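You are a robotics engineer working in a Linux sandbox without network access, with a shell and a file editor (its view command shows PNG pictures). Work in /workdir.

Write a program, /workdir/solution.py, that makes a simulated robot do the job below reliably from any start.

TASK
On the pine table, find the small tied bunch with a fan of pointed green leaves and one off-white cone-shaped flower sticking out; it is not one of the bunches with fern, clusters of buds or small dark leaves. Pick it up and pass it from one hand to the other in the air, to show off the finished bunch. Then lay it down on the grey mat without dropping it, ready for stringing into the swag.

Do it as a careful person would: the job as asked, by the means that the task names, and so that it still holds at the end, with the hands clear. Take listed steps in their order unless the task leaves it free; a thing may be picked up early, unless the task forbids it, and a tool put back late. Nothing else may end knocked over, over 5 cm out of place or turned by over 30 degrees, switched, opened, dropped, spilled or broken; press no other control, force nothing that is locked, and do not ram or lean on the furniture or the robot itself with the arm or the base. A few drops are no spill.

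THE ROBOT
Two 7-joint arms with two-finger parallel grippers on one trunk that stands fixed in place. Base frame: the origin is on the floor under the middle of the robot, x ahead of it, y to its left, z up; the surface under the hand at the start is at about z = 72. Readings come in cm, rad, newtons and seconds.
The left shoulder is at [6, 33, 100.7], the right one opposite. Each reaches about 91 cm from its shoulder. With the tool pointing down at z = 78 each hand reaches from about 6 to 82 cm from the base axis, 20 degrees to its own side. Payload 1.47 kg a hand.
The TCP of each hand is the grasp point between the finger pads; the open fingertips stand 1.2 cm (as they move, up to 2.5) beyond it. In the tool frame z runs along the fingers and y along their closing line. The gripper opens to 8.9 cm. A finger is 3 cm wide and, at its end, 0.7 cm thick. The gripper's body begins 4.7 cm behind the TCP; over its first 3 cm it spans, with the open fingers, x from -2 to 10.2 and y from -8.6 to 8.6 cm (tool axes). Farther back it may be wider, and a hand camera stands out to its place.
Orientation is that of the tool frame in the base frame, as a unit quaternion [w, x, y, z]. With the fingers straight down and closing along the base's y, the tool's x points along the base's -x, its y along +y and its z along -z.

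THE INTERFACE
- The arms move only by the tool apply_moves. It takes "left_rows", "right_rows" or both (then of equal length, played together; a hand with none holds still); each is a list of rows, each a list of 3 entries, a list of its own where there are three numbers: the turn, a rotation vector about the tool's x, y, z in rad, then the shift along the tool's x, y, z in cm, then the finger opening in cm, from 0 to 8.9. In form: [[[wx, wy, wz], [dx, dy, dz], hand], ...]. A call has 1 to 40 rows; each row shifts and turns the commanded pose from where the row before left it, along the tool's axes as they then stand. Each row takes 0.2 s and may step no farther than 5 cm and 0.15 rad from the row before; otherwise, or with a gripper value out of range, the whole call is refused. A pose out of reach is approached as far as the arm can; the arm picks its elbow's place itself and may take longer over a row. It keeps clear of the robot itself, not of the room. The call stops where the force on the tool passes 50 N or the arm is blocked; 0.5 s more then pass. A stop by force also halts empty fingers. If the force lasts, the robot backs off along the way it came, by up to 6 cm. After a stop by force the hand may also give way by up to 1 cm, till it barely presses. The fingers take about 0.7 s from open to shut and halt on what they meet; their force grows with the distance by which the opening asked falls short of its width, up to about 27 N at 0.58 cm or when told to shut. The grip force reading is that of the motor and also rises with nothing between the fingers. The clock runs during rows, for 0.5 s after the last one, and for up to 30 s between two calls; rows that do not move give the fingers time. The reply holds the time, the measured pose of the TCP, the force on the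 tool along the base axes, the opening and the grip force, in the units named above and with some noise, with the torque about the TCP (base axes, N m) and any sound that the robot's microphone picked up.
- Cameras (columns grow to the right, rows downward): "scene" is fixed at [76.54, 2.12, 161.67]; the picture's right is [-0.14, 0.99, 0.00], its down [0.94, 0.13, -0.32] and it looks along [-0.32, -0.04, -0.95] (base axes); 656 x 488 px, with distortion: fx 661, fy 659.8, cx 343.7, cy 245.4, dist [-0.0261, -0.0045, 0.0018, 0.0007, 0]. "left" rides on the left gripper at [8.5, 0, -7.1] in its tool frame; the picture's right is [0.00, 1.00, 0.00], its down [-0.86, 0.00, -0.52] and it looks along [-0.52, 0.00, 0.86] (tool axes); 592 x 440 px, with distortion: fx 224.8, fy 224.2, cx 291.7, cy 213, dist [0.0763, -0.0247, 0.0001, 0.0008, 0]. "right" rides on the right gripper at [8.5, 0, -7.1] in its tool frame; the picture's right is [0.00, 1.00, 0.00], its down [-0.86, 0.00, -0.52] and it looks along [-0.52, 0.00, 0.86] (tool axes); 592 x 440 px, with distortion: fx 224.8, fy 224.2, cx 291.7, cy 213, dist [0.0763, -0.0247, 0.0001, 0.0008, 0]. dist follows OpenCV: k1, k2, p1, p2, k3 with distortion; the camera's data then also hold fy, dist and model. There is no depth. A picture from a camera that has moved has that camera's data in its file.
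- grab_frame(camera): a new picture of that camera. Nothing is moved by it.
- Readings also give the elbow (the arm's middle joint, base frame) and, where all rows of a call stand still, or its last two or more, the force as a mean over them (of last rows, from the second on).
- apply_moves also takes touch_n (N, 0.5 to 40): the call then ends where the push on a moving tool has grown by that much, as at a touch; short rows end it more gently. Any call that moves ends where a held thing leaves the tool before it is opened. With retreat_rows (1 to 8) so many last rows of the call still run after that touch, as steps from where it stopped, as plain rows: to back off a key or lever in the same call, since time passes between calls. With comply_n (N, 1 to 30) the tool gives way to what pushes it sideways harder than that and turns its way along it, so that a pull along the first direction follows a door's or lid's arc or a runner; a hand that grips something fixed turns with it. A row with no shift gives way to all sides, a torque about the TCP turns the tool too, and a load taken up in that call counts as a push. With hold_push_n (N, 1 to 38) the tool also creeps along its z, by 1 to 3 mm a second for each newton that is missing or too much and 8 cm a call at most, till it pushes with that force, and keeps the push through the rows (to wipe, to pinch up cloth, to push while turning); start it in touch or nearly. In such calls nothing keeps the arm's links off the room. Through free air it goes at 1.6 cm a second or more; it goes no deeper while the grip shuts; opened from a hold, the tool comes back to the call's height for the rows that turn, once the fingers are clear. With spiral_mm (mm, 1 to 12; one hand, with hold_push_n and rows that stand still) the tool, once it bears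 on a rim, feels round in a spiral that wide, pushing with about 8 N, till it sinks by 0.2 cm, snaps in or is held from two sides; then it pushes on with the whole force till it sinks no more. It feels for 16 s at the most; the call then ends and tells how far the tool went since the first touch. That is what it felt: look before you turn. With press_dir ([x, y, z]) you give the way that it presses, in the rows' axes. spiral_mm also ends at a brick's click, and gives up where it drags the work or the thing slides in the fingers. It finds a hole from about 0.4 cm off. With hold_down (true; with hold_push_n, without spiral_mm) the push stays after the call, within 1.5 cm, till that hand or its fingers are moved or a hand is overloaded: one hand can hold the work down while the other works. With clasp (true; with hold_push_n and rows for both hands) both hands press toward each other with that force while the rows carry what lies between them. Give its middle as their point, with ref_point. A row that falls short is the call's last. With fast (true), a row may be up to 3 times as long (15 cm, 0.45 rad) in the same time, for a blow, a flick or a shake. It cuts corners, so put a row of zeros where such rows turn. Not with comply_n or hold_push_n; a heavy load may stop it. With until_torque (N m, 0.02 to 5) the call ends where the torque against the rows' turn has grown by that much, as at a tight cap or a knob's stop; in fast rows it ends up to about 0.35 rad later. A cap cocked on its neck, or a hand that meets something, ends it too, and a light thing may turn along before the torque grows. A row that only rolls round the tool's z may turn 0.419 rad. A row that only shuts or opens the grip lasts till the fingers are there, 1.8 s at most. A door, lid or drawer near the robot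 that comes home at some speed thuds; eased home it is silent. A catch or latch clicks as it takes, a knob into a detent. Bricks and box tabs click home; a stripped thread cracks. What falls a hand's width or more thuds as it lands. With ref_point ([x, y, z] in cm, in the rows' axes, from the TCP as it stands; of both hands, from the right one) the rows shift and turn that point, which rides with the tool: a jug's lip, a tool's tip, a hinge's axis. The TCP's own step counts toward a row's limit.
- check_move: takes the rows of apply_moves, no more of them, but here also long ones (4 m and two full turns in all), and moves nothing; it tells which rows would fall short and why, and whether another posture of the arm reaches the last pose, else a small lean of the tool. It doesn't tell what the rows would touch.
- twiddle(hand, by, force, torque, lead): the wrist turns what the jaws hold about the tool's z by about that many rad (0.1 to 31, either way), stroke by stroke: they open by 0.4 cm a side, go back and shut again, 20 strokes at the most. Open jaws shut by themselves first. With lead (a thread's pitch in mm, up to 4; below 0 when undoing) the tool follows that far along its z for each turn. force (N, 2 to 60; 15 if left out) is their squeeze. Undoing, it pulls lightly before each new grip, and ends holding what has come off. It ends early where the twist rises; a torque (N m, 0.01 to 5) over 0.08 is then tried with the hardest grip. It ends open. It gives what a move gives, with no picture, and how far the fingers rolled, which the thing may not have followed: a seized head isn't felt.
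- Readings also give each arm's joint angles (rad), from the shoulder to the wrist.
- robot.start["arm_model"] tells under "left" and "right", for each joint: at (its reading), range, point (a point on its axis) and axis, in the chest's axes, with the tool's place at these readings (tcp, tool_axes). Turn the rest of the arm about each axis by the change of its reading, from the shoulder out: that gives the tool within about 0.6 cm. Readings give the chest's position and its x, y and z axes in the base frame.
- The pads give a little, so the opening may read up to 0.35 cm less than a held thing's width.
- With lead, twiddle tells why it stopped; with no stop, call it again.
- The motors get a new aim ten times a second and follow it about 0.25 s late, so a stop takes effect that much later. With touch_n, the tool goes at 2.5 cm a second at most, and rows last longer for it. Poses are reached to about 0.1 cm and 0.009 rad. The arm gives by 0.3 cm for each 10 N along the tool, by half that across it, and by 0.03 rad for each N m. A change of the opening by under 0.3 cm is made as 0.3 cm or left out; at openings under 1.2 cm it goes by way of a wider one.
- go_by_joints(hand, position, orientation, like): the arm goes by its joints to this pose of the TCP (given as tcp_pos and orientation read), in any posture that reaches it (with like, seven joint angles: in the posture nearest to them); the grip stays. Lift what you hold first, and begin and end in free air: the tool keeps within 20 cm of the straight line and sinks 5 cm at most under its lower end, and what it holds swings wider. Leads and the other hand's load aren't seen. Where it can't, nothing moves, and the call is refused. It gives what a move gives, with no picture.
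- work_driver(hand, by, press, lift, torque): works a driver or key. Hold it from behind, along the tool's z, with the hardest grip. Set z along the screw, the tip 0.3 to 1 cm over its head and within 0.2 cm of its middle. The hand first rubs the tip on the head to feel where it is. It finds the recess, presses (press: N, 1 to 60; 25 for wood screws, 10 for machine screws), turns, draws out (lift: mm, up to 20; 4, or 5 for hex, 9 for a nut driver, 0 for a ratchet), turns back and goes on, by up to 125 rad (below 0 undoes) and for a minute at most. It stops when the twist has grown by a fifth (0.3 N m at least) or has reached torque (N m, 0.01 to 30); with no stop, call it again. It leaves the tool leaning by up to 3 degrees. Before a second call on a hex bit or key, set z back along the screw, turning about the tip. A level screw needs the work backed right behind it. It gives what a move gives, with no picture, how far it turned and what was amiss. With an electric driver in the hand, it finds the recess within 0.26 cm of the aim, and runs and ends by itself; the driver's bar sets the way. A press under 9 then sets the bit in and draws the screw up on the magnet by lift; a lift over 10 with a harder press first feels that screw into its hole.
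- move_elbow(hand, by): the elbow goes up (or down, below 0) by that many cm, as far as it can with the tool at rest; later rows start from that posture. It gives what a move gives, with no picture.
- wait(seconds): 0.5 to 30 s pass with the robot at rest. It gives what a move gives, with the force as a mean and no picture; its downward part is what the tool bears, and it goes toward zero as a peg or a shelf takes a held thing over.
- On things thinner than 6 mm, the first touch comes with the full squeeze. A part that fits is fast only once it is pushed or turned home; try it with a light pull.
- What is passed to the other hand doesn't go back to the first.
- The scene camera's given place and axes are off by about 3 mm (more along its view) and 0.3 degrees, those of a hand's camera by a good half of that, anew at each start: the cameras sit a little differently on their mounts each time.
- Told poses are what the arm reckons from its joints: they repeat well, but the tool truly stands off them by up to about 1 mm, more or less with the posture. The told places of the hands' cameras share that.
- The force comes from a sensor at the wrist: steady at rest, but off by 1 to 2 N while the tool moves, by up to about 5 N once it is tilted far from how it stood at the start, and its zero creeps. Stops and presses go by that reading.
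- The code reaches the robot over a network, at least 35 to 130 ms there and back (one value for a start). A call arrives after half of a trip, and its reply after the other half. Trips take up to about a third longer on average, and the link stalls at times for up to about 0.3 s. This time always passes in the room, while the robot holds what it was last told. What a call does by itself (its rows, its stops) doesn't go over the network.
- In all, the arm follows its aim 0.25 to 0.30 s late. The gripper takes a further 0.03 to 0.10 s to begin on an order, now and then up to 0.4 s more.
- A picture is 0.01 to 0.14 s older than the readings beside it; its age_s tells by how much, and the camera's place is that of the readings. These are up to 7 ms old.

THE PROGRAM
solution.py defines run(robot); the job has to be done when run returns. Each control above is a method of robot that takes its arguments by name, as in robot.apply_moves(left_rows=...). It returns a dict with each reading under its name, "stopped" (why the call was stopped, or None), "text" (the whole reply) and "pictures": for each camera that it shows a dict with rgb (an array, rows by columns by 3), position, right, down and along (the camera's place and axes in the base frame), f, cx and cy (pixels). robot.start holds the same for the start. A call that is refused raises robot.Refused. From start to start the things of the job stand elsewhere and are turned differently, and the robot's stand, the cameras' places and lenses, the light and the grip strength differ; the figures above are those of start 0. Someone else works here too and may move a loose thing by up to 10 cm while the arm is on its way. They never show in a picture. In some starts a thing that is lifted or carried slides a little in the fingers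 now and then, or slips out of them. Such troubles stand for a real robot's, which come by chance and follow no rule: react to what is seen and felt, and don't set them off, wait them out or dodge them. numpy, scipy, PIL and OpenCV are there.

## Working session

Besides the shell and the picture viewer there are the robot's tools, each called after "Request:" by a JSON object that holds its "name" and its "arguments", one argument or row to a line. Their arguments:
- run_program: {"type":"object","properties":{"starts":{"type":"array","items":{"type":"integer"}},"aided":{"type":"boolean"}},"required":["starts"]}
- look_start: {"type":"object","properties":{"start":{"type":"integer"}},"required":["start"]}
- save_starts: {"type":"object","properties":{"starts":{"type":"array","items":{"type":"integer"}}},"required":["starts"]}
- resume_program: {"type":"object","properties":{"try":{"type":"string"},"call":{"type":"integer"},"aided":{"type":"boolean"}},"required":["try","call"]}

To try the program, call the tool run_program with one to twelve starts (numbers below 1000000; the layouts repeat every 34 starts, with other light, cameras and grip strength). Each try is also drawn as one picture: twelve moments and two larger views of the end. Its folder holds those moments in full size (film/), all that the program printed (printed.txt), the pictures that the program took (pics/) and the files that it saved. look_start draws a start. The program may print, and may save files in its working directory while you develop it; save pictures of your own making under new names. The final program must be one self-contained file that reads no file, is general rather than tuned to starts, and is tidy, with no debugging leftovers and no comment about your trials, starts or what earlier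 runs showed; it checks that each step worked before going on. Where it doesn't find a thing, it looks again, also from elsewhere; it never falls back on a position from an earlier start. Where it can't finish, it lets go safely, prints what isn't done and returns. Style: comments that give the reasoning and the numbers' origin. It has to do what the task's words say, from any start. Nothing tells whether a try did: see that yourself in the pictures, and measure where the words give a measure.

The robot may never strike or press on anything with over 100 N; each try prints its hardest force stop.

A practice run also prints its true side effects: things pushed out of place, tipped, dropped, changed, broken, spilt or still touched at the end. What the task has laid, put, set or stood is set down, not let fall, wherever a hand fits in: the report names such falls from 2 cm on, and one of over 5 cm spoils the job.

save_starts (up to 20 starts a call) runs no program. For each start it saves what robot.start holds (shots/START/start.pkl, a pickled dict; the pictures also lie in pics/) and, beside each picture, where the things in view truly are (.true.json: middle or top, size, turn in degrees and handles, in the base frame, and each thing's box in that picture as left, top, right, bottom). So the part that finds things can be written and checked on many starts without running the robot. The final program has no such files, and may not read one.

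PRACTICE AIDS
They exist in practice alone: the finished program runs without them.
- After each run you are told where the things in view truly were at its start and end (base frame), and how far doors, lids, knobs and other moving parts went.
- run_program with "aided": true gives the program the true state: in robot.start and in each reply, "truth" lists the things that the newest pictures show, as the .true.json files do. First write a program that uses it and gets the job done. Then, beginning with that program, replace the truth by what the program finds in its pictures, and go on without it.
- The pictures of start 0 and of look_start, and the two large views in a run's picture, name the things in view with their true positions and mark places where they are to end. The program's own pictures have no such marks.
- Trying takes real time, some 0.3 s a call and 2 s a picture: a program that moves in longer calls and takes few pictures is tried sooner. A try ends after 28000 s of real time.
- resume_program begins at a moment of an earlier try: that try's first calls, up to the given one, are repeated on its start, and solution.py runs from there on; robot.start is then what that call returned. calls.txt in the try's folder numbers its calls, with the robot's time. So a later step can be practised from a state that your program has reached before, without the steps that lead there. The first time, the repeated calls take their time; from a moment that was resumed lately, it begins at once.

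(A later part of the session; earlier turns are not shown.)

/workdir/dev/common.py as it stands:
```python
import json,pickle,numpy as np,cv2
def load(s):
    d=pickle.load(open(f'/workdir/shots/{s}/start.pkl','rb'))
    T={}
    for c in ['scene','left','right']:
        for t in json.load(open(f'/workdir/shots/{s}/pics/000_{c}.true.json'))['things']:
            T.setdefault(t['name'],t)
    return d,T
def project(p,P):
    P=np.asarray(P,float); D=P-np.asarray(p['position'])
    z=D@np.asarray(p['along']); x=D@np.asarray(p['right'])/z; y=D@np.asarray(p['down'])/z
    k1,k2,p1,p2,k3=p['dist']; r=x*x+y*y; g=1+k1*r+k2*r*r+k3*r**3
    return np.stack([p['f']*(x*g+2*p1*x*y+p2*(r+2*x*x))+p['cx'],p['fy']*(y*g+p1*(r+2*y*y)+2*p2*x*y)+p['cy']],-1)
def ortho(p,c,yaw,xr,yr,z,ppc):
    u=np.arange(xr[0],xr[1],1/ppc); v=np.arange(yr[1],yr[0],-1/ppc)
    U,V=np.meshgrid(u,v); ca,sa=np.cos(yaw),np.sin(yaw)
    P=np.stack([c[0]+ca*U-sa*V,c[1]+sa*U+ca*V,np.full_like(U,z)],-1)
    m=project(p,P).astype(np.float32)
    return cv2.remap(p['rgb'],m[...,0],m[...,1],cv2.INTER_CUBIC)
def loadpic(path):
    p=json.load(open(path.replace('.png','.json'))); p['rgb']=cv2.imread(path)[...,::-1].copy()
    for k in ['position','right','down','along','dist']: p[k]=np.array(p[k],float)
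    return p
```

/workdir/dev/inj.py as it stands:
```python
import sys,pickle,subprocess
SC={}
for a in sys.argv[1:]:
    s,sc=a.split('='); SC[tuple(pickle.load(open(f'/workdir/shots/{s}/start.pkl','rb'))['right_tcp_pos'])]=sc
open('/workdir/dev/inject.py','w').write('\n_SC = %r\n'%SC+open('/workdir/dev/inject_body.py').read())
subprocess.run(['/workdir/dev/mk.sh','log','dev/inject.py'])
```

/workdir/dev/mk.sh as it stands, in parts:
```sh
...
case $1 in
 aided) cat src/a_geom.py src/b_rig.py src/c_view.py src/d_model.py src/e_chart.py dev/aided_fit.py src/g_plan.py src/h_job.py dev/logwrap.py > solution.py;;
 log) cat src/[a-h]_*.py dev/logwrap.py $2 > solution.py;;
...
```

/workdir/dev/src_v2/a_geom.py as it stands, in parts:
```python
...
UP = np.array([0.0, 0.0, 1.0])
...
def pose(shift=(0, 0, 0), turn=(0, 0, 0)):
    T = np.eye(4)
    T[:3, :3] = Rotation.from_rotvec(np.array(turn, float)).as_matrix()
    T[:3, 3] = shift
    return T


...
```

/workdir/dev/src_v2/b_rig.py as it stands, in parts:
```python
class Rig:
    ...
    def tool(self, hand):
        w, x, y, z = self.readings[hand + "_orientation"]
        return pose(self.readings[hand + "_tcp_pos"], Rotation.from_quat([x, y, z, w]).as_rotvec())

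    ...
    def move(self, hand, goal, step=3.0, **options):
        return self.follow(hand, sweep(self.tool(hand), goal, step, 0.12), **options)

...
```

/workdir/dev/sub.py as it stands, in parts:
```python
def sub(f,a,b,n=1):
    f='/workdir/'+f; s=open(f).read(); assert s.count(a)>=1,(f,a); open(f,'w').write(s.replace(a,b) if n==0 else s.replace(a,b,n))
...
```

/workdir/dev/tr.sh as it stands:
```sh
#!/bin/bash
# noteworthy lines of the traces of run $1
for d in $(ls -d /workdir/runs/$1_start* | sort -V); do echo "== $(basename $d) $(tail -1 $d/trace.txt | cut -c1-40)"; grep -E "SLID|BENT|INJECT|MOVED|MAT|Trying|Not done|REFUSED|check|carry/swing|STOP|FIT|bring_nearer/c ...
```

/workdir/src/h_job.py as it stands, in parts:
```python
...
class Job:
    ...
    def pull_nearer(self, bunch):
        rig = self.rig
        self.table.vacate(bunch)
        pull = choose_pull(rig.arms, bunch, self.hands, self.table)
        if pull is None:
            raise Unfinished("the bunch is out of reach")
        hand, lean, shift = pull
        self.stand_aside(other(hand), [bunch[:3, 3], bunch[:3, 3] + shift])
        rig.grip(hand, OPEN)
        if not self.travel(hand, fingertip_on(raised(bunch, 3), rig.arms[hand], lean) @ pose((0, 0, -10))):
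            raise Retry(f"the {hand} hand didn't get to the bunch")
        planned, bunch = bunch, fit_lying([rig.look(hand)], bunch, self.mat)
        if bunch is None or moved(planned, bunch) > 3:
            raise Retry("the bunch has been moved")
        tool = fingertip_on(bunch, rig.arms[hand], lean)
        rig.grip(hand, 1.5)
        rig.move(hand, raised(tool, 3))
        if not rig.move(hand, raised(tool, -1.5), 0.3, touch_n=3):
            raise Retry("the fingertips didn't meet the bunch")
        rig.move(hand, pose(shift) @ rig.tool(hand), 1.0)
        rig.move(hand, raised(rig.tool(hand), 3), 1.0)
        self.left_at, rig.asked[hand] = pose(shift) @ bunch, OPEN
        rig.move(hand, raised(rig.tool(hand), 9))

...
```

Request:
{"name": "run_program", "arguments": {
  "starts": [18,8,10,0,4,5],
  "aided": true
}}

```text
start 18: the program ran to its end; ended at 101 s after 65 calls; force stops 0; side effects: none; picture: runs/015_start18/film.png
truly, at the start (base frame, cm): white hop bunch middle [87.1, -24.7, 72.5], turned 133.0 degrees; silicone glue mat middle [65.1, 15.6, 72.6], turned 135.0 degrees; short piece of twine middle [61.8, -10.8, 72.1]; dark eucalyptus bunch middle [77.4, 21.4, 73.4], turned 135.0 degrees; dark eucalyptus spray of the dark eucalyptus bunch middle [80.7, 24.5, 73.6], turned to -2.0 degrees (shut 0.0, open 30.0); main spray of the dark eucalyptus bunch middle [82.9, 27.0, 72.9], turned to -0.0 degrees (shut 0.0, open 30.0); short fern sprig middle [77.8, -7.1, 72.2], turned 135.0 degrees; bead fern bunch middle [88.8, 12.7, 72.6], turned 135.0 degrees
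truly, at the end (base frame, cm): white hop bunch middle [65.6, 19.8, 73.4], turned -86.0 degrees; silicone glue mat middle [65.2, 15.5, 72.6], turned 135.0 degrees; willow leaf spray of the white hop bunch middle [61.0, 15.9, 73.6], turned to -0.2 degrees (shut 0.0, open 30.0); main spray of the white hop bunch middle [60.9, 16.6, 73.1], turned to 0.4 degrees (shut 0.0, open 30.0); white hop spray of the white hop bunch middle [64.1, 10.8, 73.7], turned to -0.9 degrees (shut 0.0, open 30.0); short piece of twine middle [61.8, -10.8, 72.1]
truly, parts that move: dark eucalyptus spray of the dark eucalyptus bunch turns from 0 (shut) to 30 (open) degrees: -2 at the start, -2 to -2 on the way, -2 at the end; main spray of the dark eucalyptus bunch turns from 0 (shut) to 30 (open) degrees: -0 at the start, -0.1 to -0 on the way, -0 at the end; white hop spray of the white hop bunch turns from 0 (shut) to 30 (open) degrees: -1.1 at the start, -2.6 to 2.1 on the way, -0.9 at the end; willow leaf spray of the white hop bunch turns from 0 (shut) to 30 (open) degrees: 0.1 at the start, -2.3 to 0.1 on the way, -0.2 at the end; main spray of the white hop bunch turns from 0 (shut) to 30 (open) degrees: 0.4 at the start, -1.3 to 1.1 on the way, 0.4 at the end; nippers handle turns from 0 (shut) to 10 (open) degrees: -0 at the start, -0 to -0 on the way, -0 at the end; white bud spray of the snowberry bunch turns from 0 (shut) to 30 (open) degrees: 0.5 at the start, 0.5 to 0.5 on the way, 0.5 at the end; second white bud spray of the snowberry bunch turns from 0 (shut) to 30 (open) degrees: -3.8 at the start, -3.8 to -3.8 on the way, -3.8 at the end

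start 8: the program ran to its end; ended at 135 s after 86 calls; force stops 0; side effects: none; picture: runs/015_start8/film.png
truly, at the start (base frame, cm): white hop bunch middle [76.3, -9.4, 72.5], turned 50.0 degrees; silicone glue mat middle [54.5, 26.2, 72.6], turned 135.0 degrees; dark eucalyptus bunch middle [66.8, 32.0, 73.4], turned 135.0 degrees; dark eucalyptus spray of the dark eucalyptus bunch middle [70.1, 35.2, 73.6], turned to -2.0 degrees (shut 0.0, open 30.0); main spray of the dark eucalyptus bunch middle [72.3, 37.6, 72.9], turned to -0.0 degrees (shut 0.0, open 30.0); willow leaf spray of the white hop bunch middle [82.2, -9.7, 73.0], turned to 0.1 degrees (shut 0.0, open 30.0); main spray of the white hop bunch middle [81.8, -10.3, 72.4], turned to 0.4 degrees (shut 0.0, open 30.0); short fern sprig middle [67.2, 3.5, 72.2], turned 135.0 degrees; short piece of twine middle [51.2, -0.2, 72.1]; wire nippers middle [84.0, -22.1, 72.5], turned 108.0 degrees; twine offcut middle [78.1, 0.4, 72.1]; white hop spray of the white hop bunch middle [83.5, -3.8, 73.2], turned to -1.1 degrees (shut 0.0, open 30.0); white bud spray of the bead fern bunch middle [81.5, 28.1, 73.9], turned to -4.5 degrees (shut 0.0, open 30.0); bead fern bunch middle [78.2, 23.3, 72.6], turned 135.0 degrees; nippers handle middle [86.9, -22.0, 72.6], turned to -0.0 degrees (shut 0.0, open 10.0); bead fern spray of the bead fern bunch middle [83.9, 26.5, 73.1], turned to -3.1 degrees (shut 0.0, open 30.0)
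truly, at the end (base frame, cm): white hop bunch middle [55.2, 30.4, 73.4], turned -83.0 degrees; silicone glue mat middle [54.6, 26.1, 72.6], turned 135.0 degrees; willow leaf spray of the white hop bunch middle [50.9, 26.2, 73.6], turned to -0.1 degrees (shut 0.0, open 30.0); main spray of the white hop bunch middle [50.8, 27.0, 73.1], turned to 0.5 degrees (shut 0.0, open 30.0); white hop spray of the white hop bunch middle [54.3, 21.4, 73.7], turned to -0.9 degrees (shut 0.0, open 30.0); dark eucalyptus bunch middle [66.9, 31.9, 73.4], turned 136.0 degrees; dark eucalyptus spray of the dark eucalyptus bunch middle [70.2, 35.1, 73.6], turned to -2.0 degrees (shut 0.0, open 30.0); main spray of the dark eucalyptus bunch middle [72.2, 37.5, 72.9], turned to -0.0 degrees (shut 0.0, open 30.0)
truly, parts that move: dark eucalyptus spray of the dark eucalyptus bunch turns from 0 (shut) to 30 (open) degrees: -2 at the start, -2 to -2 on the way, -2 at the end; main spray of the dark eucalyptus bunch turns from 0 (shut) to 30 (open) degrees: -0 at the start, -0.1 to -0 on the way, -0 at the end; willow leaf spray of the white hop bunch turns from 0 (shut) to 30 (open) degrees: 0.1 at the start, -2.3 to 0.1 on the way, -0.1 at the end; main spray of the white hop bunch turns from 0 (shut) to 30 (open) degrees: 0.4 at the start, -1.3 to 0.7 on the way, 0.5 at the end; white hop spray of the white hop bunch turns from 0 (shut) to 30 (open) degrees: -1.1 at the start, -2.5 to 2 on the way, -0.9 at the end; white bud spray of the bead fern bunch turns from 0 (shut) to 30 (open) degrees: -4.5 at the start, -4.5 to -4.5 on the way, -4.5 at the end; nippers handle turns from 0 (shut) to 10 (open) degrees: -0 at the start, -0 to -0 on the way, -0 at the end; bead fern spray of the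 bead fern bunch turns from 0 (shut) to 30 (open) degrees: -3.1 at the start, -3.1 to -3.1 on the way, -3.1 at the end

start 10: the program ran to its end; ended at 136 s after 86 calls; force stops 0; side effects: none; picture: runs/015_start10/film.png
truly, at the start (base frame, cm): white hop bunch middle [72.0, -17.4, 72.5], turned 42.0 degrees; silicone glue mat middle [61.6, 19.1, 72.6], turned 135.0 degrees; dark eucalyptus bunch middle [73.9, 25.0, 73.4], turned 135.0 degrees; dark eucalyptus spray of the dark eucalyptus bunch middle [77.2, 28.1, 73.6], turned to -2.0 degrees (shut 0.0, open 30.0); main spray of the dark eucalyptus bunch middle [79.3, 30.5, 72.9], turned to -0.0 degrees (shut 0.0, open 30.0); short piece of twine middle [58.3, -7.3, 72.1]; bead fern bunch middle [85.2, 16.3, 72.6], turned 135.0 degrees; short fern sprig middle [74.3, -3.5, 72.2], turned 135.0 degrees; white bud spray of the bead fern bunch middle [88.5, 21.0, 73.9], turned to -4.5 degrees (shut 0.0, open 30.0)
truly, at the end (base frame, cm): white hop bunch middle [61.6, 23.6, 73.4], turned -79.0 degrees; silicone glue mat middle [61.7, 19.1, 72.6], turned 135.0 degrees; main spray of the white hop bunch middle [57.4, 19.9, 73.0], turned to 0.4 degrees (shut 0.0, open 30.0); willow leaf spray of the white hop bunch middle [57.6, 19.2, 73.6], turned to -0.1 degrees (shut 0.0, open 30.0)
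truly, parts that move: dark eucalyptus spray of the dark eucalyptus bunch turns from 0 (shut) to 30 (open) degrees: -2 at the start, -2 to -2 on the way, -2 at the end; main spray of the dark eucalyptus bunch turns from 0 (shut) to 30 (open) degrees: -0 at the start, -0.1 to -0 on the way, -0 at the end; white bud spray of the bead fern bunch turns from 0 (shut) to 30 (open) degrees: -4.5 at the start, -4.5 to -4.5 on the way, -4.5 at the end; willow leaf spray of the white hop bunch turns from 0 (shut) to 30 (open) degrees: 0.1 at the start, -2.3 to 0.1 on the way, -0.1 at the end; main spray of the white hop bunch turns from 0 (shut) to 30 (open) degrees: 0.4 at the start, -1.3 to 0.9 on the way, 0.4 at the end; white hop spray of the white hop bunch turns from 0 (shut) to 30 (open) degrees: -1.1 at the start, -2.5 to 2 on the way, -0.9 at the end; nippers handle turns from 0 (shut) to 10 (open) degrees: -0 at the start, -0 to -0 on the way, -0 at the end; white bud spray of the snowberry bunch turns from 0 (shut) to 30 (open) degrees: 0.5 at the start, 0.5 to 0.5 on the way, 0.5 at the end

start 0: the program ran to its end; ended at 96 s after 68 calls; force stops 0; side effects: none; picture: runs/015_start0/film.png
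truly, at the start (base frame, cm): white hop bunch middle [69.0, -19.9, 72.5], turned 157.0 degrees; silicone glue mat middle [54.5, 19.1, 72.6], turned 135.0 degrees; white hop spray of the white hop bunch middle [61.5, -14.6, 73.2], turned to -1.1 degrees (shut 0.0, open 30.0); short piece of twine middle [51.2, -7.3, 72.1]; willow leaf spray of the white hop bunch middle [67.5, -14.1, 73.0], turned to 0.1 degrees (shut 0.0, open 30.0); main spray of the white hop bunch middle [68.2, -14.3, 72.4], turned to 0.4 degrees (shut 0.0, open 30.0); short fern sprig middle [67.2, -3.5, 72.2], turned 135.0 degrees; dark eucalyptus bunch middle [66.8, 25.0, 73.4], turned 135.0 degrees; dark eucalyptus spray of the dark eucalyptus bunch middle [70.1, 28.1, 73.6], turned to -2.0 degrees (shut 0.0, open 30.0); twine offcut middle [78.1, -6.7, 72.1]; wire nippers middle [84.0, -29.1, 72.5], turned 108.0 degrees; main spray of the dark eucalyptus bunch middle [72.3, 30.5, 72.9], turned to -0.0 degrees (shut 0.0, open 30.0)
truly, at the end (base frame, cm): white hop bunch middle [54.6, 23.3, 73.4], turned -84.0 degrees; silicone glue mat middle [54.6, 19.1, 72.6], turned 135.0 degrees; main spray of the white hop bunch middle [50.1, 20.1, 73.0], turned to 0.4 degrees (shut 0.0, open 30.0); willow leaf spray of the white hop bunch middle [50.2, 19.3, 73.6], turned to -0.1 degrees (shut 0.0, open 30.0); white hop spray of the white hop bunch middle [53.5, 14.3, 73.7], turned to -1.0 degrees (shut 0.0, open 30.0); dark eucalyptus spray of the dark eucalyptus bunch middle [70.2, 28.1, 73.6], turned to -2.0 degrees (shut 0.0, open 30.0); dark eucalyptus bunch middle [66.9, 24.9, 73.4], turned 135.0 degrees; main spray of the dark eucalyptus bunch middle [72.3, 30.5, 72.9], turned to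 -0.0 degrees (shut 0.0, open 30.0)
truly, parts that move: white hop spray of the white hop bunch turns from 0 (shut) to 30 (open) degrees: -1.1 at the start, -2.5 to 2 on the way, -1 at the end; willow leaf spray of the white hop bunch turns from 0 (shut) to 30 (open) degrees: 0.1 at the start, -2.3 to 0.1 on the way, -0.1 at the end; main spray of the white hop bunch turns from 0 (shut) to 30 (open) degrees: 0.4 at the start, -1.3 to 0.4 on the way, 0.4 at the end; dark eucalyptus spray of the dark eucalyptus bunch turns from 0 (shut) to 30 (open) degrees: -2 at the start, -2 to -2 on the way, -2 at the end; main spray of the dark eucalyptus bunch turns from 0 (shut) to 30 (open) degrees: -0 at the start, -0.1 to -0 on the way, -0 at the end; nippers handle turns from 0 (shut) to 10 (open) degrees: -0 at the start, -0 to -0 on the way, -0 at the end; second white bud spray of the snowberry bunch turns from 0 (shut) to 30 (open) degrees: -3.8 at the start, -3.8 to -3.8 on the way, -3.8 at the end; white bud spray of the snowberry bunch turns from 0 (shut) to 30 (open) degrees: 0.5 at the start, 0.5 to 0.5 on the way, 0.5 at the end
Trying again: the bunch slipped out of the fingers

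start 4: the program ran to its end; ended at 115 s after 73 calls; force stops 0; side effects: none; picture: runs/015_start4/film.png
truly, at the start (base frame, cm): white hop bunch middle [70.6, -24.6, 72.5], turned -93.0 degrees; silicone glue mat middle [58.0, 22.6, 72.6], turned 135.0 degrees; short piece of twine middle [54.7, -3.7, 72.1]; dark eucalyptus bunch middle [70.3, 28.5, 73.4], turned 135.0 degrees; willow leaf spray of the white hop bunch middle [65.6, -27.9, 72.9], turned to -0.6 degrees (shut 0.0, open 30.0); dark eucalyptus spray of the dark eucalyptus bunch middle [73.7, 31.6, 73.6], turned to -2.0 degrees (shut 0.0, open 30.0); main spray of the white hop bunch middle [65.6, -27.1, 72.5], turned to 1.4 degrees (shut 0.0, open 30.0); short fern sprig middle [70.7, 0.0, 72.2], turned 135.0 degrees; white hop spray of the white hop bunch middle [68.1, -33.3, 73.0], turned to -1.0 degrees (shut 0.0, open 30.0); main spray of the dark eucalyptus bunch middle [75.8, 34.0, 72.9], turned to -0.0 degrees (shut 0.0, open 30.0); bead fern bunch middle [81.7, 19.8, 72.6], turned 135.0 degrees; white bud spray of the bead fern bunch middle [85.0, 24.6, 73.9], turned to -4.5 degrees (shut 0.0, open 30.0); bead fern spray of the bead fern bunch middle [87.4, 23.0, 73.1], turned to -3.1 degrees (shut 0.0, open 30.0); twine offcut middle [81.6, -3.1, 72.1]; main spray of the bead fern bunch middle [89.5, 24.1, 72.6], turned to 1.1 degrees (shut 0.0, open 30.0)
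truly, at the end (base frame, cm): white hop bunch middle [58.9, 29.5, 73.4], turned -106.0 degrees; silicone glue mat middle [58.0, 22.6, 72.6], turned 135.0 degrees; main spray of the white hop bunch middle [62.7, 25.5, 74.4], turned to 1.3 degrees (shut 0.0, open 30.0); willow leaf spray of the white hop bunch middle [62.5, 24.8, 73.9], turned to -0.1 degrees (shut 0.0, open 30.0); white hop spray of the white hop bunch middle [58.5, 20.5, 73.8], turned to -1.2 degrees (shut 0.0, open 30.0); dark eucalyptus bunch middle [70.3, 28.5, 73.4], turned 135.0 degrees; dark eucalyptus spray of the dark eucalyptus bunch middle [73.7, 31.6, 73.6], turned to -2.0 degrees (shut 0.0, open 30.0)
truly, parts that move: willow leaf spray of the white hop bunch turns from 0 (shut) to 30 (open) degrees: -0.6 at the start, -2.1 to 2.4 on the way, -0.1 at the end; dark eucalyptus spray of the dark eucalyptus bunch turns from 0 (shut) to 30 (open) degrees: -2 at the start, -2 to -2 on the way, -2 at the end; main spray of the white hop bunch turns from 0 (shut) to 30 (open) degrees: 1.4 at the start, -1.1 to 1.5 on the way, 1.3 at the end; white hop spray of the white hop bunch turns from 0 (shut) to 30 (open) degrees: -1 at the start, -6.7 to 2.6 on the way, -1.2 at the end; main spray of the dark eucalyptus bunch turns from 0 (shut) to 30 (open) degrees: -0 at the start, -0 to -0 on the way, -0 at the end; white bud spray of the bead fern bunch turns from 0 (shut) to 30 (open) degrees: -4.5 at the start, -4.5 to -4.5 on the way, -4.5 at the end; bead fern spray of the bead fern bunch turns from 0 (shut) to 30 (open) degrees: -3.1 at the start, -3.1 to -3.1 on the way, -3.1 at the end; main spray of the bead fern bunch turns from 0 (shut) to 30 (open) degrees: 1.1 at the start, 1.1 to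 1.1 on the way, 1.1 at the end
Trying again: the bunch slipped out of the fingers

start 5: the program ran to its end; ended at 108 s after 73 calls; force stops 0; side effects: none; picture: runs/015_start5/film.png
truly, at the start (base frame, cm): white hop bunch middle [71.3, -22.8, 72.5], turned -23.0 degrees; silicone glue mat middle [58.0, 8.5, 72.6], turned 135.0 degrees; dark eucalyptus bunch middle [70.3, 14.4, 73.4], turned 135.0 degrees; dark eucalyptus spray of the dark eucalyptus bunch middle [73.7, 17.5, 73.6], turned to -2.0 degrees (shut 0.0, open 30.0); short piece of twine middle [54.7, -17.9, 72.1]; main spray of the dark eucalyptus bunch middle [75.8, 19.9, 72.9], turned to -0.0 degrees (shut 0.0, open 30.0); bead fern bunch middle [81.7, 5.7, 72.6], turned 135.0 degrees; white bud spray of the bead fern bunch middle [85.0, 10.4, 73.9], turned to -4.5 degrees (shut 0.0, open 30.0); short fern sprig middle [70.7, -14.2, 72.2], turned 135.0 degrees; bead fern spray of the bead fern bunch middle [87.4, 8.8, 73.1], turned to -3.1 degrees (shut 0.0, open 30.0)
truly, at the end (base frame, cm): white hop bunch middle [58.1, 12.6, 73.4], turned -84.0 degrees; silicone glue mat middle [58.1, 8.5, 72.6], turned 135.0 degrees; short piece of twine middle [54.7, -17.9, 72.1]
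truly, parts that move: dark eucalyptus spray of the dark eucalyptus bunch turns from 0 (shut) to 30 (open) degrees: -2 at the start, -2 to -2 on the way, -2 at the end; main spray of the dark eucalyptus bunch turns from 0 (shut) to 30 (open) degrees: -0 at the start, -0.1 to -0 on the way, -0 at the end; white bud spray of the bead fern bunch turns from 0 (shut) to 30 (open) degrees: -4.5 at the start, -4.5 to -4.5 on the way, -4.5 at the end; bead fern spray of the bead fern bunch turns from 0 (shut) to 30 (open) degrees: -3.1 at the start, -3.1 to -3.1 on the way, -3.1 at the end; white hop spray of the white hop bunch turns from 0 (shut) to 30 (open) degrees: -1.1 at the start, -2.6 to 2 on the way, -0.8 at the end; willow leaf spray of the white hop bunch turns from 0 (shut) to 30 (open) degrees: 0.1 at the start, -2.3 to 0.1 on the way, -0.2 at the end; main spray of the white hop bunch turns from 0 (shut) to 30 (open) degrees: 0.4 at the start, -1.3 to 0.5 on the way, 0.4 at the end; nippers handle turns from 0 (shut) to 10 (open) degrees: -0 at the start, -0 to -0 on the way, -0 at the end
```

```bash
cd /workdir && dev/tr.sh 015; echo; grep -n "pull_nearer" runs/015_start18/trace.txt | cut -c1-220
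```

```text
== 015_start0 Done: the bunch was passed from hand to 
INJECT drop_carry
 12  27.6 r _po/pass_over/carry                [64.39 -1.79 86.47] op 8.87/0.00 SLID d[  2.61   1.22 -11.26] rpy[-1. -1.  7.]
Trying again: the bunch slipped out of the fingers
== 015_start4 Done: the bunch was passed from hand to 
INJECT flip
 13  30.3 r pick_up/_take                      [ 64.74 -36.88  89.86] op 8.88/2.60 SLID d[-0.12  0.01 -0.06] rpy[-0. -2. -1.]
 14  31.9 r pick_up/_take/grip                 [ 64.76 -36.86  89.84] op 8.88/8.88 SLID d[ -4.26 -15.24   7.22] rpy[ 10. -68.  69.]
 15  32.9 r pick_up/_take/move                 [ 64.8  -36.86  94.87] op 8.88/8.88 SLID d[-0.24  0.05  5.02] rpy[-0.  0. -0.]
 16  36.9 r pick_up/_take/move                 [ 66.56 -37.21  97.62] op 8.88/8.88 SLID d[-22.67  -2.98 -22.76] rpy[ 109.  -83. -102.]
Trying again: the bunch slipped out of the fingers
     fit_held n=1 q=[0.8] tie [-0.   -0.91 -0.16] cone [0.12 0.21 0.07] rot [-9.  0.  4.] FIT off
     fit_held n=3 q=[0.68] tie [-0.18 -0.17 -0.31] cone [-0.21  0.14  0.49] rot [-9. -2.  0.] FIT off
     fit_held n=3 q=[0.68] tie [-0.34 -0.15 -0.58] cone [-0.41  0.14  0.48] rot [-12.  -3.  -0.] FIT off
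 64 105.5 l lay_down/set_down/move             [59.06 30.1  75.53] op 2.16/5.52 BENT [-4.3, 2.3, 1.3]
 66 107.8 l lay_down/set_down/move             [59.05 30.2  75.55] op 2.16/5.52 BENT [-4.3, 2.3, 1.3]
== 015_start5 Done: the bunch was passed from hand to 
 12  28.1 r bring_nearer/carry                 [ 71.7  -34.33  79.72] op 8.90/2.69
 15  34.0 r bring_nearer/set_down/move         [ 71.71 -34.28  75.26] op 8.90/2.62 SLID d[-0.01  0.07 -0.02] rpy[ 0.  2. -0.]
== 015_start8 Done: the bunch was passed from hand to 
INJECT pull
  6  14.7 r pull_nearer/move                   [80.66 -8.61 76.52] op 8.87/1.48 F[0.6 0.5 1. ] STOP the force on the tool changed by as much as was as
  7  20.5 r pull_nearer/move                   [56.64 -8.5  76.59] op 8.87/1.48 MOVED d[-0.65  0.63  0.01] rpy[ 1.  0. -0.] F[-0.1  0.5  0. ]
 24  48.9 r bring_nearer/carry                 [65.94 -4.77 80.07] op 8.87/2.72
 27  54.5 r bring_nearer/set_down/move         [65.97 -4.81 75.63] op 8.87/2.72 SLID d[ 0.   -0.02  0.02] rpy[1. 2. 0.]
 29  56.8 r bring_nearer/set_down/move         [65.97 -4.81 75.64] op 8.87/2.72 SLID d[ 0.04  0.08 -0.01] rpy[1. 2. 0.]
     fit_held n=3 q=[0.66] tie [ 0.2  -0.17  0.28] cone [ 0.1  -0.31  1.05] rot [ 1. -4. -0.] FIT off
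== 015_start10 Done: the bunch was passed from hand to 
INJECT pull
  7  20.8 r pull_nearer/move                   [ 76.44 -17.27  76.54] op 8.88/1.44 F[0.  0.5 0.9] STOP the force on the tool changed by as much as was as
  8  26.5 r pull_nearer/move                   [55.43 -8.28 76.46] op 8.88/1.44 MOVED d[-1.01  1.57  0.01] rpy[ 1. -1. -1.] F[ 0.1  0.5 -0.2]
 24  50.1 r bring_nearer/carry                 [ 68.55 -12.48  79.81] op 8.88/2.64
== 015_start18 Done: the bunch was passed from hand to 
INJECT pull
  6  14.7 r pull_nearer/move                   [ 86.46 -20.25  76.39] op 8.89/1.48 MOVED d[0. 0. 0.] rpy[-2.  2. -0.] F[-0.8 -0.3  0.4] STOP the force on the tool changed by as much as was a
  7  17.5 r pull_nearer/move                   [ 77.4  -20.21  76.35] op 8.89/1.48 MOVED d[1.49 1.61 0.13] rpy[ 2. -2. -1.] F[-0.7  0.1 -0.6]

3:  1   4.1 r pull_nearer/grip                   [ 42.81 -17.52 100.82] op 8.89/8.89 F[ 0.   0.1 -0.1]
4:  2   7.7 r pull_nearer/travel/swing           [ 80.36 -21.55  86.5 ] op 8.89/8.89 F[-0.7 -0.3 -0.5]
6:  4   9.5 r pull_nearer/grip                   [ 80.37 -21.56  86.53] op 8.89/1.48 F[-0.7 -0.3 -0.6]
7:  5  11.5 r pull_nearer/move                   [ 86.36 -20.08  79.15] op 8.89/1.48 F[-0.5  0.4 -0.4]
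8:  6  14.7 r pull_nearer/move                   [ 86.46 -20.25  76.39] op 8.89/1.48 MOVED d[0. 0. 0.] rpy[-2.  2. -0.] F[-0.8 -0.3  0.4] STOP the force on the tool changed by as much as was as
9:  7  17.5 r pull_nearer/move                   [ 77.4  -20.21  76.35] op 8.89/1.48 MOVED d[1.49 1.61 0.13] rpy[ 2. -2. -1.] F[-0.7  0.1 -0.6]
10:  8  19.1 r pull_nearer/move                   [ 77.4  -20.2   79.28] op 8.89/1.48 F[-0.6 -0.1 -0.5]
11:  9  20.7 r pull_nearer/move                   [ 77.4  -20.19  88.34] op 8.89/8.84 F[-0.5 -0.1 -0.4]
```

View /workdir/runs/015_start18/film.png

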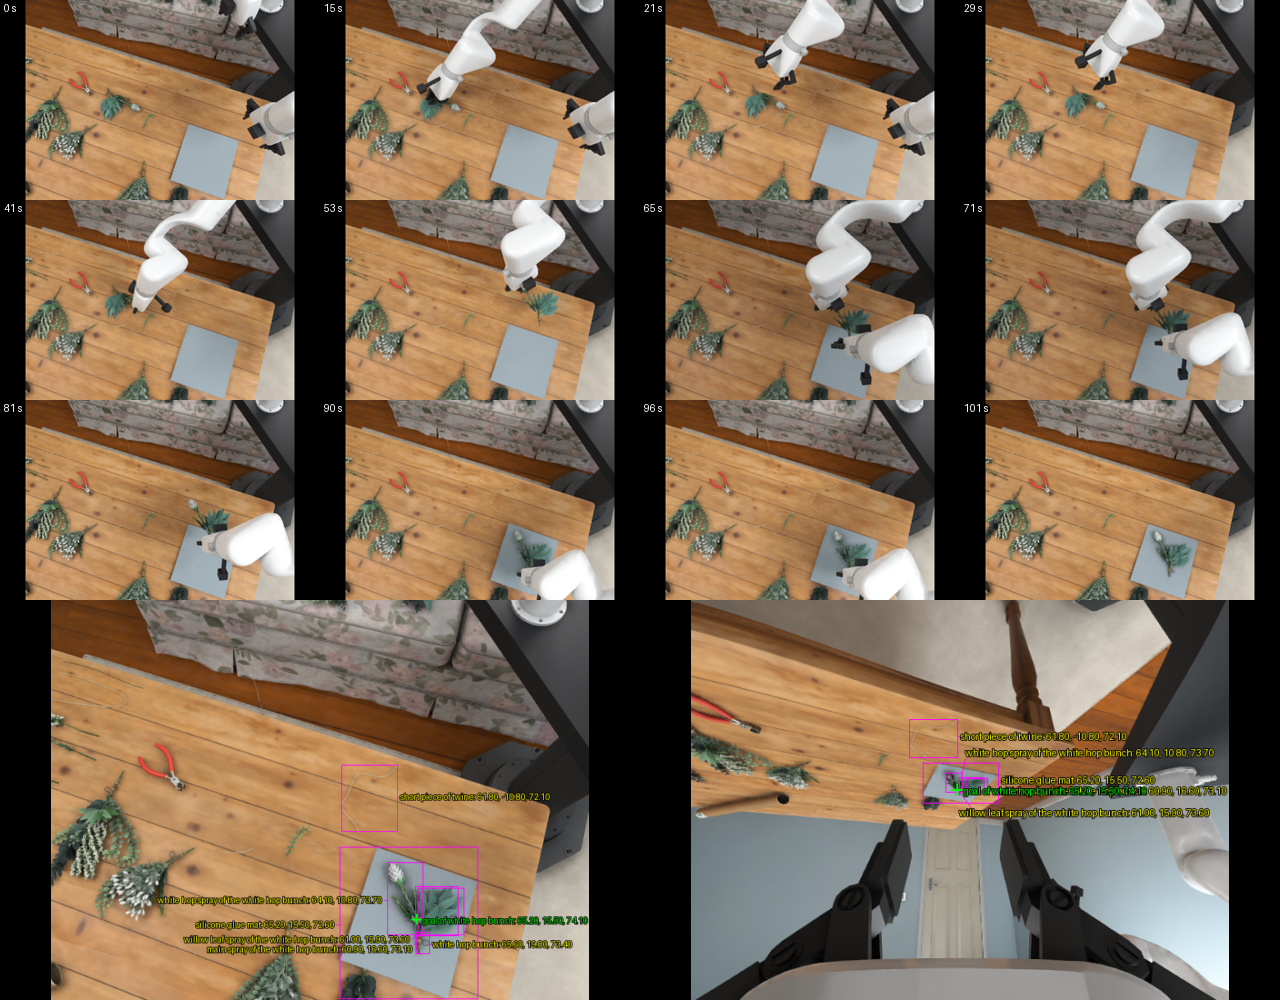

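```bash
cd /workdir && cat dev/sub.py dev/t8.py && python dev/t8.py 1 60 | tail -20
```

```text
def sub(f,a,b,n=1):
    f='/workdir/'+f; s=open(f).read(); assert s.count(a)>=1,(f,a); open(f,'w').write(s.replace(a,b) if n==0 else s.replace(a,b,n))
def block(f,a,b,new):
    f='/workdir/'+f; s=open(f).read(); i=s.index(a); j=s.index(b,i) if b else len(s); open(f,'w').write(s[:i]+new+s[j:])
import sys,time; sys.path.insert(0,'dev')
for f in ['a_geom','b_rig','c_view','d_model','e_chart','g_plan']: exec(open(f'src/{f}.py').read())
from common import load
np.set_printoptions(precision=1,suppress=True,linewidth=200)
class R: pass
L=[]
for s in range(20):
    d,T=load(s); m=T['silicone glue mat']; b=T['white hop bunch']; M=pose(m['centre'],np.radians(m['yaw'])*UP); B=pose(b['centre'],np.radians(b['yaw'])*UP)
    L.append((d,M,inverse(M)@B)); 
    if len(sys.argv)<2: print(s,M[:2,3],m['yaw'],'rel',(inverse(M)@B)[:2,3],round(np.degrees(yaw_of(inverse(M)@B))),'dist',round(np.linalg.norm(B[:2,3]-(6,-33))))
if len(sys.argv)>1:
  rng=np.random.default_rng(int(sys.argv[1])); stat=collections.Counter()
  def way(arm,G,goal,held): 
      return next((len(p) for p in carry_paths(arm,G,arm.posture(G)[1] if arm.posture(G)[1] is not None else arm.solve(G,0),goal,place(held,MIDDLE))),None)
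  for s,(d,M0,_) in enumerate(L):
    r=R(); r.start=d; rig=Rig(r); vs=[View(d['pictures'][c],rig.solids(c)) for c in ['scene','left','right']]
    M,sc=find_mat(vs); tb=Table(vs,M); A=rig.arms; B0=M0@L[s][2]
    tb.bare|=depth_in(place(B0,RIM),tb.points)>-2
    bare0=tb.bare.copy()
    for k in range(int(sys.argv[2])):
        B=pose((M0@L[rng.integers(20)][2])[:3,3]*(1,1,0)+(*rng.normal(0,2,2),LYING_Z),rng.uniform(-np.pi,np.pi)*UP)
        if tb.at(tb.inside,place(B,MIDDLE))<3 or depth_in(place(M,MAT_RIM),place(B,RIM)).max()>0: continue
        tag='%d tie %s cone %s'%(s,B[:2,3],place(B,CONE)[:2]); p=choose_pick(A,B,HANDS,M[1,3],[])
        kind='direct'; tb.bare=bare0.copy(); tb.vacate(B)
        if p is None:
            t0=time.time(); u=choose_pull(A,B,HANDS,tb); print('PULL',tag,u,'%.1fs'%(time.time()-t0)); kind='pull'
            if u: B=pose(u[2])@B; p=choose_pick(A,B,HANDS,M[1,3],[])
        if p is None: stat['nopick']+=1; print('NOPICK',tag); continue
        if p.lean<0:
            kind+='premove'
            G=table_grasp(B,p); held=inverse(G)@B; B=choose_rest(A,B,p,tb,M)
            if B is None: stat['norest']+=1; print('NOREST',tag); continue
            if not way(A[p.hand],raised(G,4),raised(B@inverse(held),4),held): print('NOWAY rest',tag); stat['noway1']+=1
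            p=choose_pick(A,B,[p.hand],0,[])
            if p.lean<0: print('AGAIN',tag)
        G=table_grasp(B,p); held=inverse(G)@B@pose(turn=(0,0.05,0)); H=choose_meeting(A,p.hand,held,B,tb,M,[])
        if H is None: stat['nomeet']+=1; print('NOMEET',tag,p[1:]); continue
        if not way(A[p.hand],raised(G,4),H@inverse(held),held): print('NOWAY meet',tag,p.hand,p[1:]); stat['noway2']+=1
        take=receiver_poses(H)[0]; h2=inverse(take)@H; Lb=choose_berth(A[other(p.hand)],h2,H,M,[])
        if Lb is None: stat['noberth']+=1; print('NOBERTH',tag); continue
        if not way(A[other(p.hand)],take,raised(Lb,5)@inverse(h2),h2): print('NOWAY berth',tag); stat['noway3']+=1
        stat[kind,p.hand]+=1; stat['lean',p.lean,p.roll]+=1
  print(stat)
PULL 17 tie [ 81.7 -24.7] cone [ 81.7 -12.1] ('right', 30, array([-12.,  -3.,   0.])) 0.1s
PULL 17 tie [ 80.8 -15.5] cone [ 92.8 -11.6] ('right', 30, array([-9., -6.,  0.])) 0.3s
PULL 17 tie [ 87.6 -25.2] cone [100.1 -27. ] ('right', 42, array([-15.,   0.,   0.])) 0.4s
PULL 17 tie [ 88.4 -28.3] cone [ 85.4 -40.5] ('right', 30, array([-12.,  12.,   0.])) 0.1s
PULL 17 tie [ 81.3 -35.9] cone [ 93.8 -36.7] ('right', 30, array([-9., 12.,  0.])) 0.1s
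PULL 17 tie [ 84.4 -32.2] cone [ 82.9 -44.7] ('right', 30, array([-6., 18.,  0.])) 0.1s
PULL 17 tie [ 90.3 -29.9] cone [ 91.4 -42.5] ('right', 30, array([-18.,  15.,   0.])) 0.3s
PULL 18 tie [ 86.9 -20.2] cone [ 95.8 -29.2] ('right', 30, array([-15.,   3.,   0.])) 0.4s
PULL 18 tie [ 85.  -22.7] cone [ 87.3 -10.3] ('right', 42, array([-18.,   0.,   0.])) 0.5s
PULL 18 tie [ 84.8 -21. ] cone [ 93.8 -29.8] ('right', 30, array([-24.,  15.,   0.])) 0.3s
PULL 18 tie [ 84.2 -20.4] cone [ 95.6 -25.9] ('right', 30, array([-12.,   3.,   0.])) 0.4s
PULL 19 tie [ 89.7 -26.1] cone [ 84.4 -37.6] ('right', 30, array([-9.,  9.,  0.])) 0.0s
PULL 19 tie [ 81.6 -17.1] cone [ 92.5 -23.5] ('right', 30, array([-24.,  12.,   0.])) 0.3s
PULL 19 tie [ 94.2 -27.4] cone [ 85.8 -36.7] ('right', 42, array([-9.,  9.,  0.])) 0.1s
PULL 19 tie [ 84.7 -28.7] cone [ 95.8 -22.6] ('right', 42, array([-12.,   3.,   0.])) 0.4s
PULL 19 tie [ 90.3 -24.9] cone [ 83.8 -14.1] ('right', 42, array([-9., -6.,  0.])) 0.2s
PULL 19 tie [ 87.9 -26.2] cone [ 94.  -15.2] ('right', 42, array([-15.,  -3.,   0.])) 0.3s
PULL 19 tie [ 81.7 -24.7] cone [ 89.  -14.4] ('right', 30, array([-24.,   9.,   0.])) 0.2s
PULL 19 tie [ 89.9 -24. ] cone [ 98.7 -14.9] ('right', 54, array([-18.,  -3.,   0.])) 0.2s
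Counter({('lean', 10, 0): 786, ('direct', 'right'): 652, ('directpremove', 'right'): 174, ('lean', 3, 0): 45, ('direct', 'left'): 41, ('pull', 'right'): 26, ('lean', 10, -10): 25, ('pullpremove', 'right'): 21, ('lean', 3, -10): 18, ('lean', 10, 10): 18, ('lean', 3, 10): 16, ('lean', 18, 0): 4, ('lean', 18, -10): 3, ('directpremove', 'left'): 3, ('lean', 18, 10): 2})
```

```bash
cd /workdir && python - <<'E'
exec(open('dev/sub.py').read())
sub('src/h_job.py',"        rig.move(hand, pose(shift) @ rig.tool(hand), 1.0)\n","        rig.move(hand, pose(shift) @ rig.tool(hand), 0.8, hold_push_n=5, press_dir=(-UP @ tool[:3, :3]).tolist())\n")
E
python dev/inj.py 18=pull 8=pull 10=pull 17=pull
```

```text
(no output)
```

Request:
{"name": "run_program", "arguments": {
  "starts": [18,8,17],
  "aided": true
}}

```text
start 18: the program ran to its end; ended at 97 s after 65 calls; force stops 0; side effects: none; picture: runs/016_start18/film.png
truly, at the start (base frame, cm): white hop bunch middle [87.1, -24.7, 72.5], turned 133.0 degrees; silicone glue mat middle [65.1, 15.6, 72.6], turned 135.0 degrees; short piece of twine middle [61.8, -10.8, 72.1]; dark eucalyptus bunch middle [77.4, 21.4, 73.4], turned 135.0 degrees; dark eucalyptus spray of the dark eucalyptus bunch middle [80.7, 24.5, 73.6], turned to -2.0 degrees (shut 0.0, open 30.0); main spray of the dark eucalyptus bunch middle [82.9, 27.0, 72.9], turned to -0.0 degrees (shut 0.0, open 30.0); short fern sprig middle [77.8, -7.1, 72.2], turned 135.0 degrees; bead fern bunch middle [88.8, 12.7, 72.6], turned 135.0 degrees
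truly, at the end (base frame, cm): white hop bunch middle [65.5, 19.9, 73.4], turned -87.0 degrees; silicone glue mat middle [65.2, 15.5, 72.6], turned 135.0 degrees; willow leaf spray of the white hop bunch middle [61.0, 16.0, 73.6], turned to 0.0 degrees (shut 0.0, open 30.0); main spray of the white hop bunch middle [60.9, 16.8, 73.0], turned to 0.5 degrees (shut 0.0, open 30.0); white hop spray of the white hop bunch middle [64.1, 10.9, 73.7], turned to -1.0 degrees (shut 0.0, open 30.0); short piece of twine middle [61.8, -10.8, 72.1]
truly, parts that move: dark eucalyptus spray of the dark eucalyptus bunch turns from 0 (shut) to 30 (open) degrees: -2 at the start, -2 to -2 on the way, -2 at the end; main spray of the dark eucalyptus bunch turns from 0 (shut) to 30 (open) degrees: -0 at the start, -0.1 to -0 on the way, -0 at the end; white hop spray of the white hop bunch turns from 0 (shut) to 30 (open) degrees: -1.1 at the start, -2.6 to 2.1 on the way, -1 at the end; willow leaf spray of the white hop bunch turns from 0 (shut) to 30 (open) degrees: 0.1 at the start, -2.3 to 0.1 on the way, 0 at the end; main spray of the white hop bunch turns from 0 (shut) to 30 (open) degrees: 0.4 at the start, -1.3 to 1.2 on the way, 0.5 at the end; nippers handle turns from 0 (shut) to 10 (open) degrees: -0 at the start, -0 to -0 on the way, -0 at the end; white bud spray of the snowberry bunch turns from 0 (shut) to 30 (open) degrees: 0.5 at the start, 0.5 to 0.5 on the way, 0.5 at the end; second white bud spray of the snowberry bunch turns from 0 (shut) to 30 (open) degrees: -3.8 at the start, -3.8 to -3.8 on the way, -3.8 at the end

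start 8: the program ran to its end; ended at 96 s after 64 calls; force stops 0; side effects: none; picture: runs/016_start8/film.png
truly, at the start (base frame, cm): white hop bunch middle [76.3, -9.4, 72.5], turned 50.0 degrees; silicone glue mat middle [54.5, 26.2, 72.6], turned 135.0 degrees; dark eucalyptus bunch middle [66.8, 32.0, 73.4], turned 135.0 degrees; dark eucalyptus spray of the dark eucalyptus bunch middle [70.1, 35.2, 73.6], turned to -2.0 degrees (shut 0.0, open 30.0); main spray of the dark eucalyptus bunch middle [72.3, 37.6, 72.9], turned to -0.0 degrees (shut 0.0, open 30.0); willow leaf spray of the white hop bunch middle [82.2, -9.7, 73.0], turned to 0.1 degrees (shut 0.0, open 30.0); main spray of the white hop bunch middle [81.8, -10.3, 72.4], turned to 0.4 degrees (shut 0.0, open 30.0); short fern sprig middle [67.2, 3.5, 72.2], turned 135.0 degrees; short piece of twine middle [51.2, -0.2, 72.1]; wire nippers middle [84.0, -22.1, 72.5], turned 108.0 degrees; twine offcut middle [78.1, 0.4, 72.1]; white hop spray of the white hop bunch middle [83.5, -3.8, 73.2], turned to -1.1 degrees (shut 0.0, open 30.0); white bud spray of the bead fern bunch middle [81.5, 28.1, 73.9], turned to -4.5 degrees (shut 0.0, open 30.0); bead fern bunch middle [78.2, 23.3, 72.6], turned 135.0 degrees; nippers handle middle [86.9, -22.0, 72.6], turned to -0.0 degrees (shut 0.0, open 10.0); bead fern spray of the bead fern bunch middle [83.9, 26.5, 73.1], turned to -3.1 degrees (shut 0.0, open 30.0)
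truly, at the end (base frame, cm): white hop bunch middle [55.1, 30.4, 73.4], turned -83.0 degrees; silicone glue mat middle [54.6, 26.1, 72.6], turned 135.0 degrees; willow leaf spray of the white hop bunch middle [50.8, 26.2, 73.6], turned to -0.1 degrees (shut 0.0, open 30.0); main spray of the white hop bunch middle [50.7, 27.0, 73.1], turned to 0.6 degrees (shut 0.0, open 30.0); white hop spray of the white hop bunch middle [54.2, 21.3, 73.7], turned to -0.7 degrees (shut 0.0, open 30.0); dark eucalyptus bunch middle [66.9, 32.0, 73.4], turned 135.0 degrees; dark eucalyptus spray of the dark eucalyptus bunch middle [70.2, 35.1, 73.6], turned to -2.0 degrees (shut 0.0, open 30.0); main spray of the dark eucalyptus bunch middle [72.3, 37.6, 72.9], turned to -0.0 degrees (shut 0.0, open 30.0)
truly, parts that move: dark eucalyptus spray of the dark eucalyptus bunch turns from 0 (shut) to 30 (open) degrees: -2 at the start, -2 to -2 on the way, -2 at the end; main spray of the dark eucalyptus bunch turns from 0 (shut) to 30 (open) degrees: -0 at the start, -0.1 to -0 on the way, -0 at the end; willow leaf spray of the white hop bunch turns from 0 (shut) to 30 (open) degrees: 0.1 at the start, -2.3 to 0.1 on the way, -0.1 at the end; main spray of the white hop bunch turns from 0 (shut) to 30 (open) degrees: 0.4 at the start, -1.3 to 1.7 on the way, 0.6 at the end; white hop spray of the white hop bunch turns from 0 (shut) to 30 (open) degrees: -1.1 at the start, -2.5 to 2 on the way, -0.7 at the end; white bud spray of the bead fern bunch turns from 0 (shut) to 30 (open) degrees: -4.5 at the start, -4.5 to -4.5 on the way, -4.5 at the end; nippers handle turns from 0 (shut) to 10 (open) degrees: -0 at the start, -0 to -0 on the way, -0 at the end; bead fern spray of the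 bead fern bunch turns from 0 (shut) to 30 (open) degrees: -3.1 at the start, -3.1 to -3.1 on the way, -3.1 at the end

start 17: the program ran to its end; ended at 4 s after 2 calls; force stops 0; side effects: none; picture: runs/016_start17/film.png
truly, at the start (base frame, cm): white hop bunch middle [57.3, -9.3, 72.5], turned -119.0 degrees; silicone glue mat middle [68.6, 12.0, 72.6], turned 135.0 degrees; white hop spray of the white hop bunch middle [51.3, -16.1, 73.0], turned to -1.3 degrees (shut 0.0, open 30.0); willow leaf spray of the white hop bunch middle [51.4, -10.1, 72.9], turned to -0.3 degrees (shut 0.0, open 30.0); main spray of the white hop bunch middle [51.8, -9.4, 72.4], turned to 1.3 degrees (shut 0.0, open 30.0); short piece of twine middle [65.4, -14.3, 72.1]; short fern sprig middle [81.3, -10.6, 72.2], turned 135.0 degrees
truly, at the end (base frame, cm): white hop bunch middle [57.3, -9.3, 72.5], turned -119.0 degrees; silicone glue mat middle [68.6, 12.0, 72.6], turned 135.0 degrees; white hop spray of the white hop bunch middle [51.3, -16.1, 73.0], turned to -1.3 degrees (shut 0.0, open 30.0); willow leaf spray of the white hop bunch middle [51.4, -10.1, 72.9], turned to -0.3 degrees (shut 0.0, open 30.0); main spray of the white hop bunch middle [51.8, -9.4, 72.4], turned to 1.3 degrees (shut 0.0, open 30.0); short piece of twine middle [65.4, -14.3, 72.1]; short fern sprig middle [81.3, -10.6, 72.2], turned 135.0 degrees
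truly, parts that move: white hop spray of the white hop bunch turns from 0 (shut) to 30 (open) degrees: -1.3 at the start, -1.3 to -1.3 on the way, -1.3 at the end; willow leaf spray of the white hop bunch turns from 0 (shut) to 30 (open) degrees: -0.3 at the start, -0.3 to -0.3 on the way, -0.3 at the end; main spray of the white hop bunch turns from 0 (shut) to 30 (open) degrees: 1.3 at the start, 1.3 to 1.3 on the way, 1.3 at the end
Not done: the bunch is out of reach
```

```bash
cd /workdir && dev/tr.sh 016; echo; grep -h "pull_nearer" runs/016_start*/trace.txt | cut -c1-220
```

```text
== 016_start8 Done: the bunch was passed from hand to 
INJECT pull
  6  13.9 r pull_nearer/move                   [80.61 -8.51 76.53] op 8.87/1.48 F[0.  0.2 0.9] STOP the force on the tool changed by as much as was as
  7  21.0 r pull_nearer/move                   [56.8  -8.59 76.1 ] op 8.87/1.48 MOVED d[-14.71  16.51   0.18] rpy[-1.  1.  1.] F[1.5 0.5 4.7]
 37  67.9 l _po/pass_over/receive/close_on/grip [57.77 15.01 84.35] op 2.23/2.65 SLID d[ 0.01  0.06 -0.06] rpy[-0. -1. -2.]
== 016_start17 Not done: the bunch is out of reach
INJECT pull
Not done: the bunch is out of reach
== 016_start18 Done: the bunch was passed from hand to 
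INJECT pull
  6  13.6 r pull_nearer/move                   [ 86.51 -20.16  76.37] op 8.89/1.48 MOVED d[-0.07 -0.07 -0.  ] rpy[-2.  2. -0.] F[-0.8 -0.1  0.4] STOP the force on the tool changed by as much
  7  17.0 r pull_nearer/move                   [ 77.63 -20.18  76.27] op 8.89/1.48 MOVED d[6.1  6.73 0.55] rpy[ 0. -1. -6.] F[ 0.3 -0.2  4.6]

  1   3.2 r pull_nearer/grip                   [ 42.81 -17.52 100.82] op 8.89/8.89 F[-0.1  0.   0. ]
  2   6.8 r pull_nearer/travel/swing           [ 80.35 -21.62  86.54] op 8.89/8.89 F[-0.8  0.1 -0.3]
  4   8.6 r pull_nearer/grip                   [ 80.3  -21.55  86.55] op 8.89/1.48 F[-0.6  0.2 -0.7]
  5  10.4 r pull_nearer/move                   [ 86.45 -20.17  79.16] op 8.89/1.48 F[-0.6  0.  -0.1]
  6  13.6 r pull_nearer/move                   [ 86.51 -20.16  76.37] op 8.89/1.48 MOVED d[-0.07 -0.07 -0.  ] rpy[-2.  2. -0.] F[-0.8 -0.1  0.4] STOP the force on the tool changed by as much as was as
  7  17.0 r pull_nearer/move                   [ 77.63 -20.18  76.27] op 8.89/1.48 MOVED d[6.1  6.73 0.55] rpy[ 0. -1. -6.] F[ 0.3 -0.2  4.6]
  8  18.6 r pull_nearer/move                   [ 77.47 -20.16  78.77] op 8.89/1.48 F[-0.4  0.  -0.3]
  9  20.2 r pull_nearer/move                   [ 77.38 -20.13  87.77] op 8.89/8.89 F[-0.6  0.  -0.3]
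  1   3.6 r pull_nearer/grip                   [ 63.   -16.49  94.56] op 8.87/8.87 F[-0.1  0.   0. ]
  2   7.2 r pull_nearer/travel/swing           [ 75.8  -10.47  87.88] op 8.87/8.87 F[-0.1  0.2 -0.2]
  4   8.9 r pull_nearer/grip                   [ 75.8  -10.46  87.86] op 8.87/1.48 F[ 0.   0.4 -0.1]
  5  10.7 r pull_nearer/move                   [80.65 -8.56 79.36] op 8.87/1.48 F[ 0.5 -0.1  0.8]
  6  13.9 r pull_nearer/move                   [80.61 -8.51 76.53] op 8.87/1.48 F[0.  0.2 0.9] STOP the force on the tool changed by as much as was as
  7  21.0 r pull_nearer/move                   [56.8  -8.59 76.1 ] op 8.87/1.48 MOVED d[-14.71  16.51   0.18] rpy[-1.  1.  1.] F[1.5 0.5 4.7]
  8  22.6 r pull_nearer/move                   [56.62 -8.61 78.74] op 8.87/1.48 F[0.  0.  0.1]
  9  24.2 r pull_nearer/move                   [56.63 -8.58 87.82] op 8.87/8.87 F[ 0.  -0.1  0. ]
```

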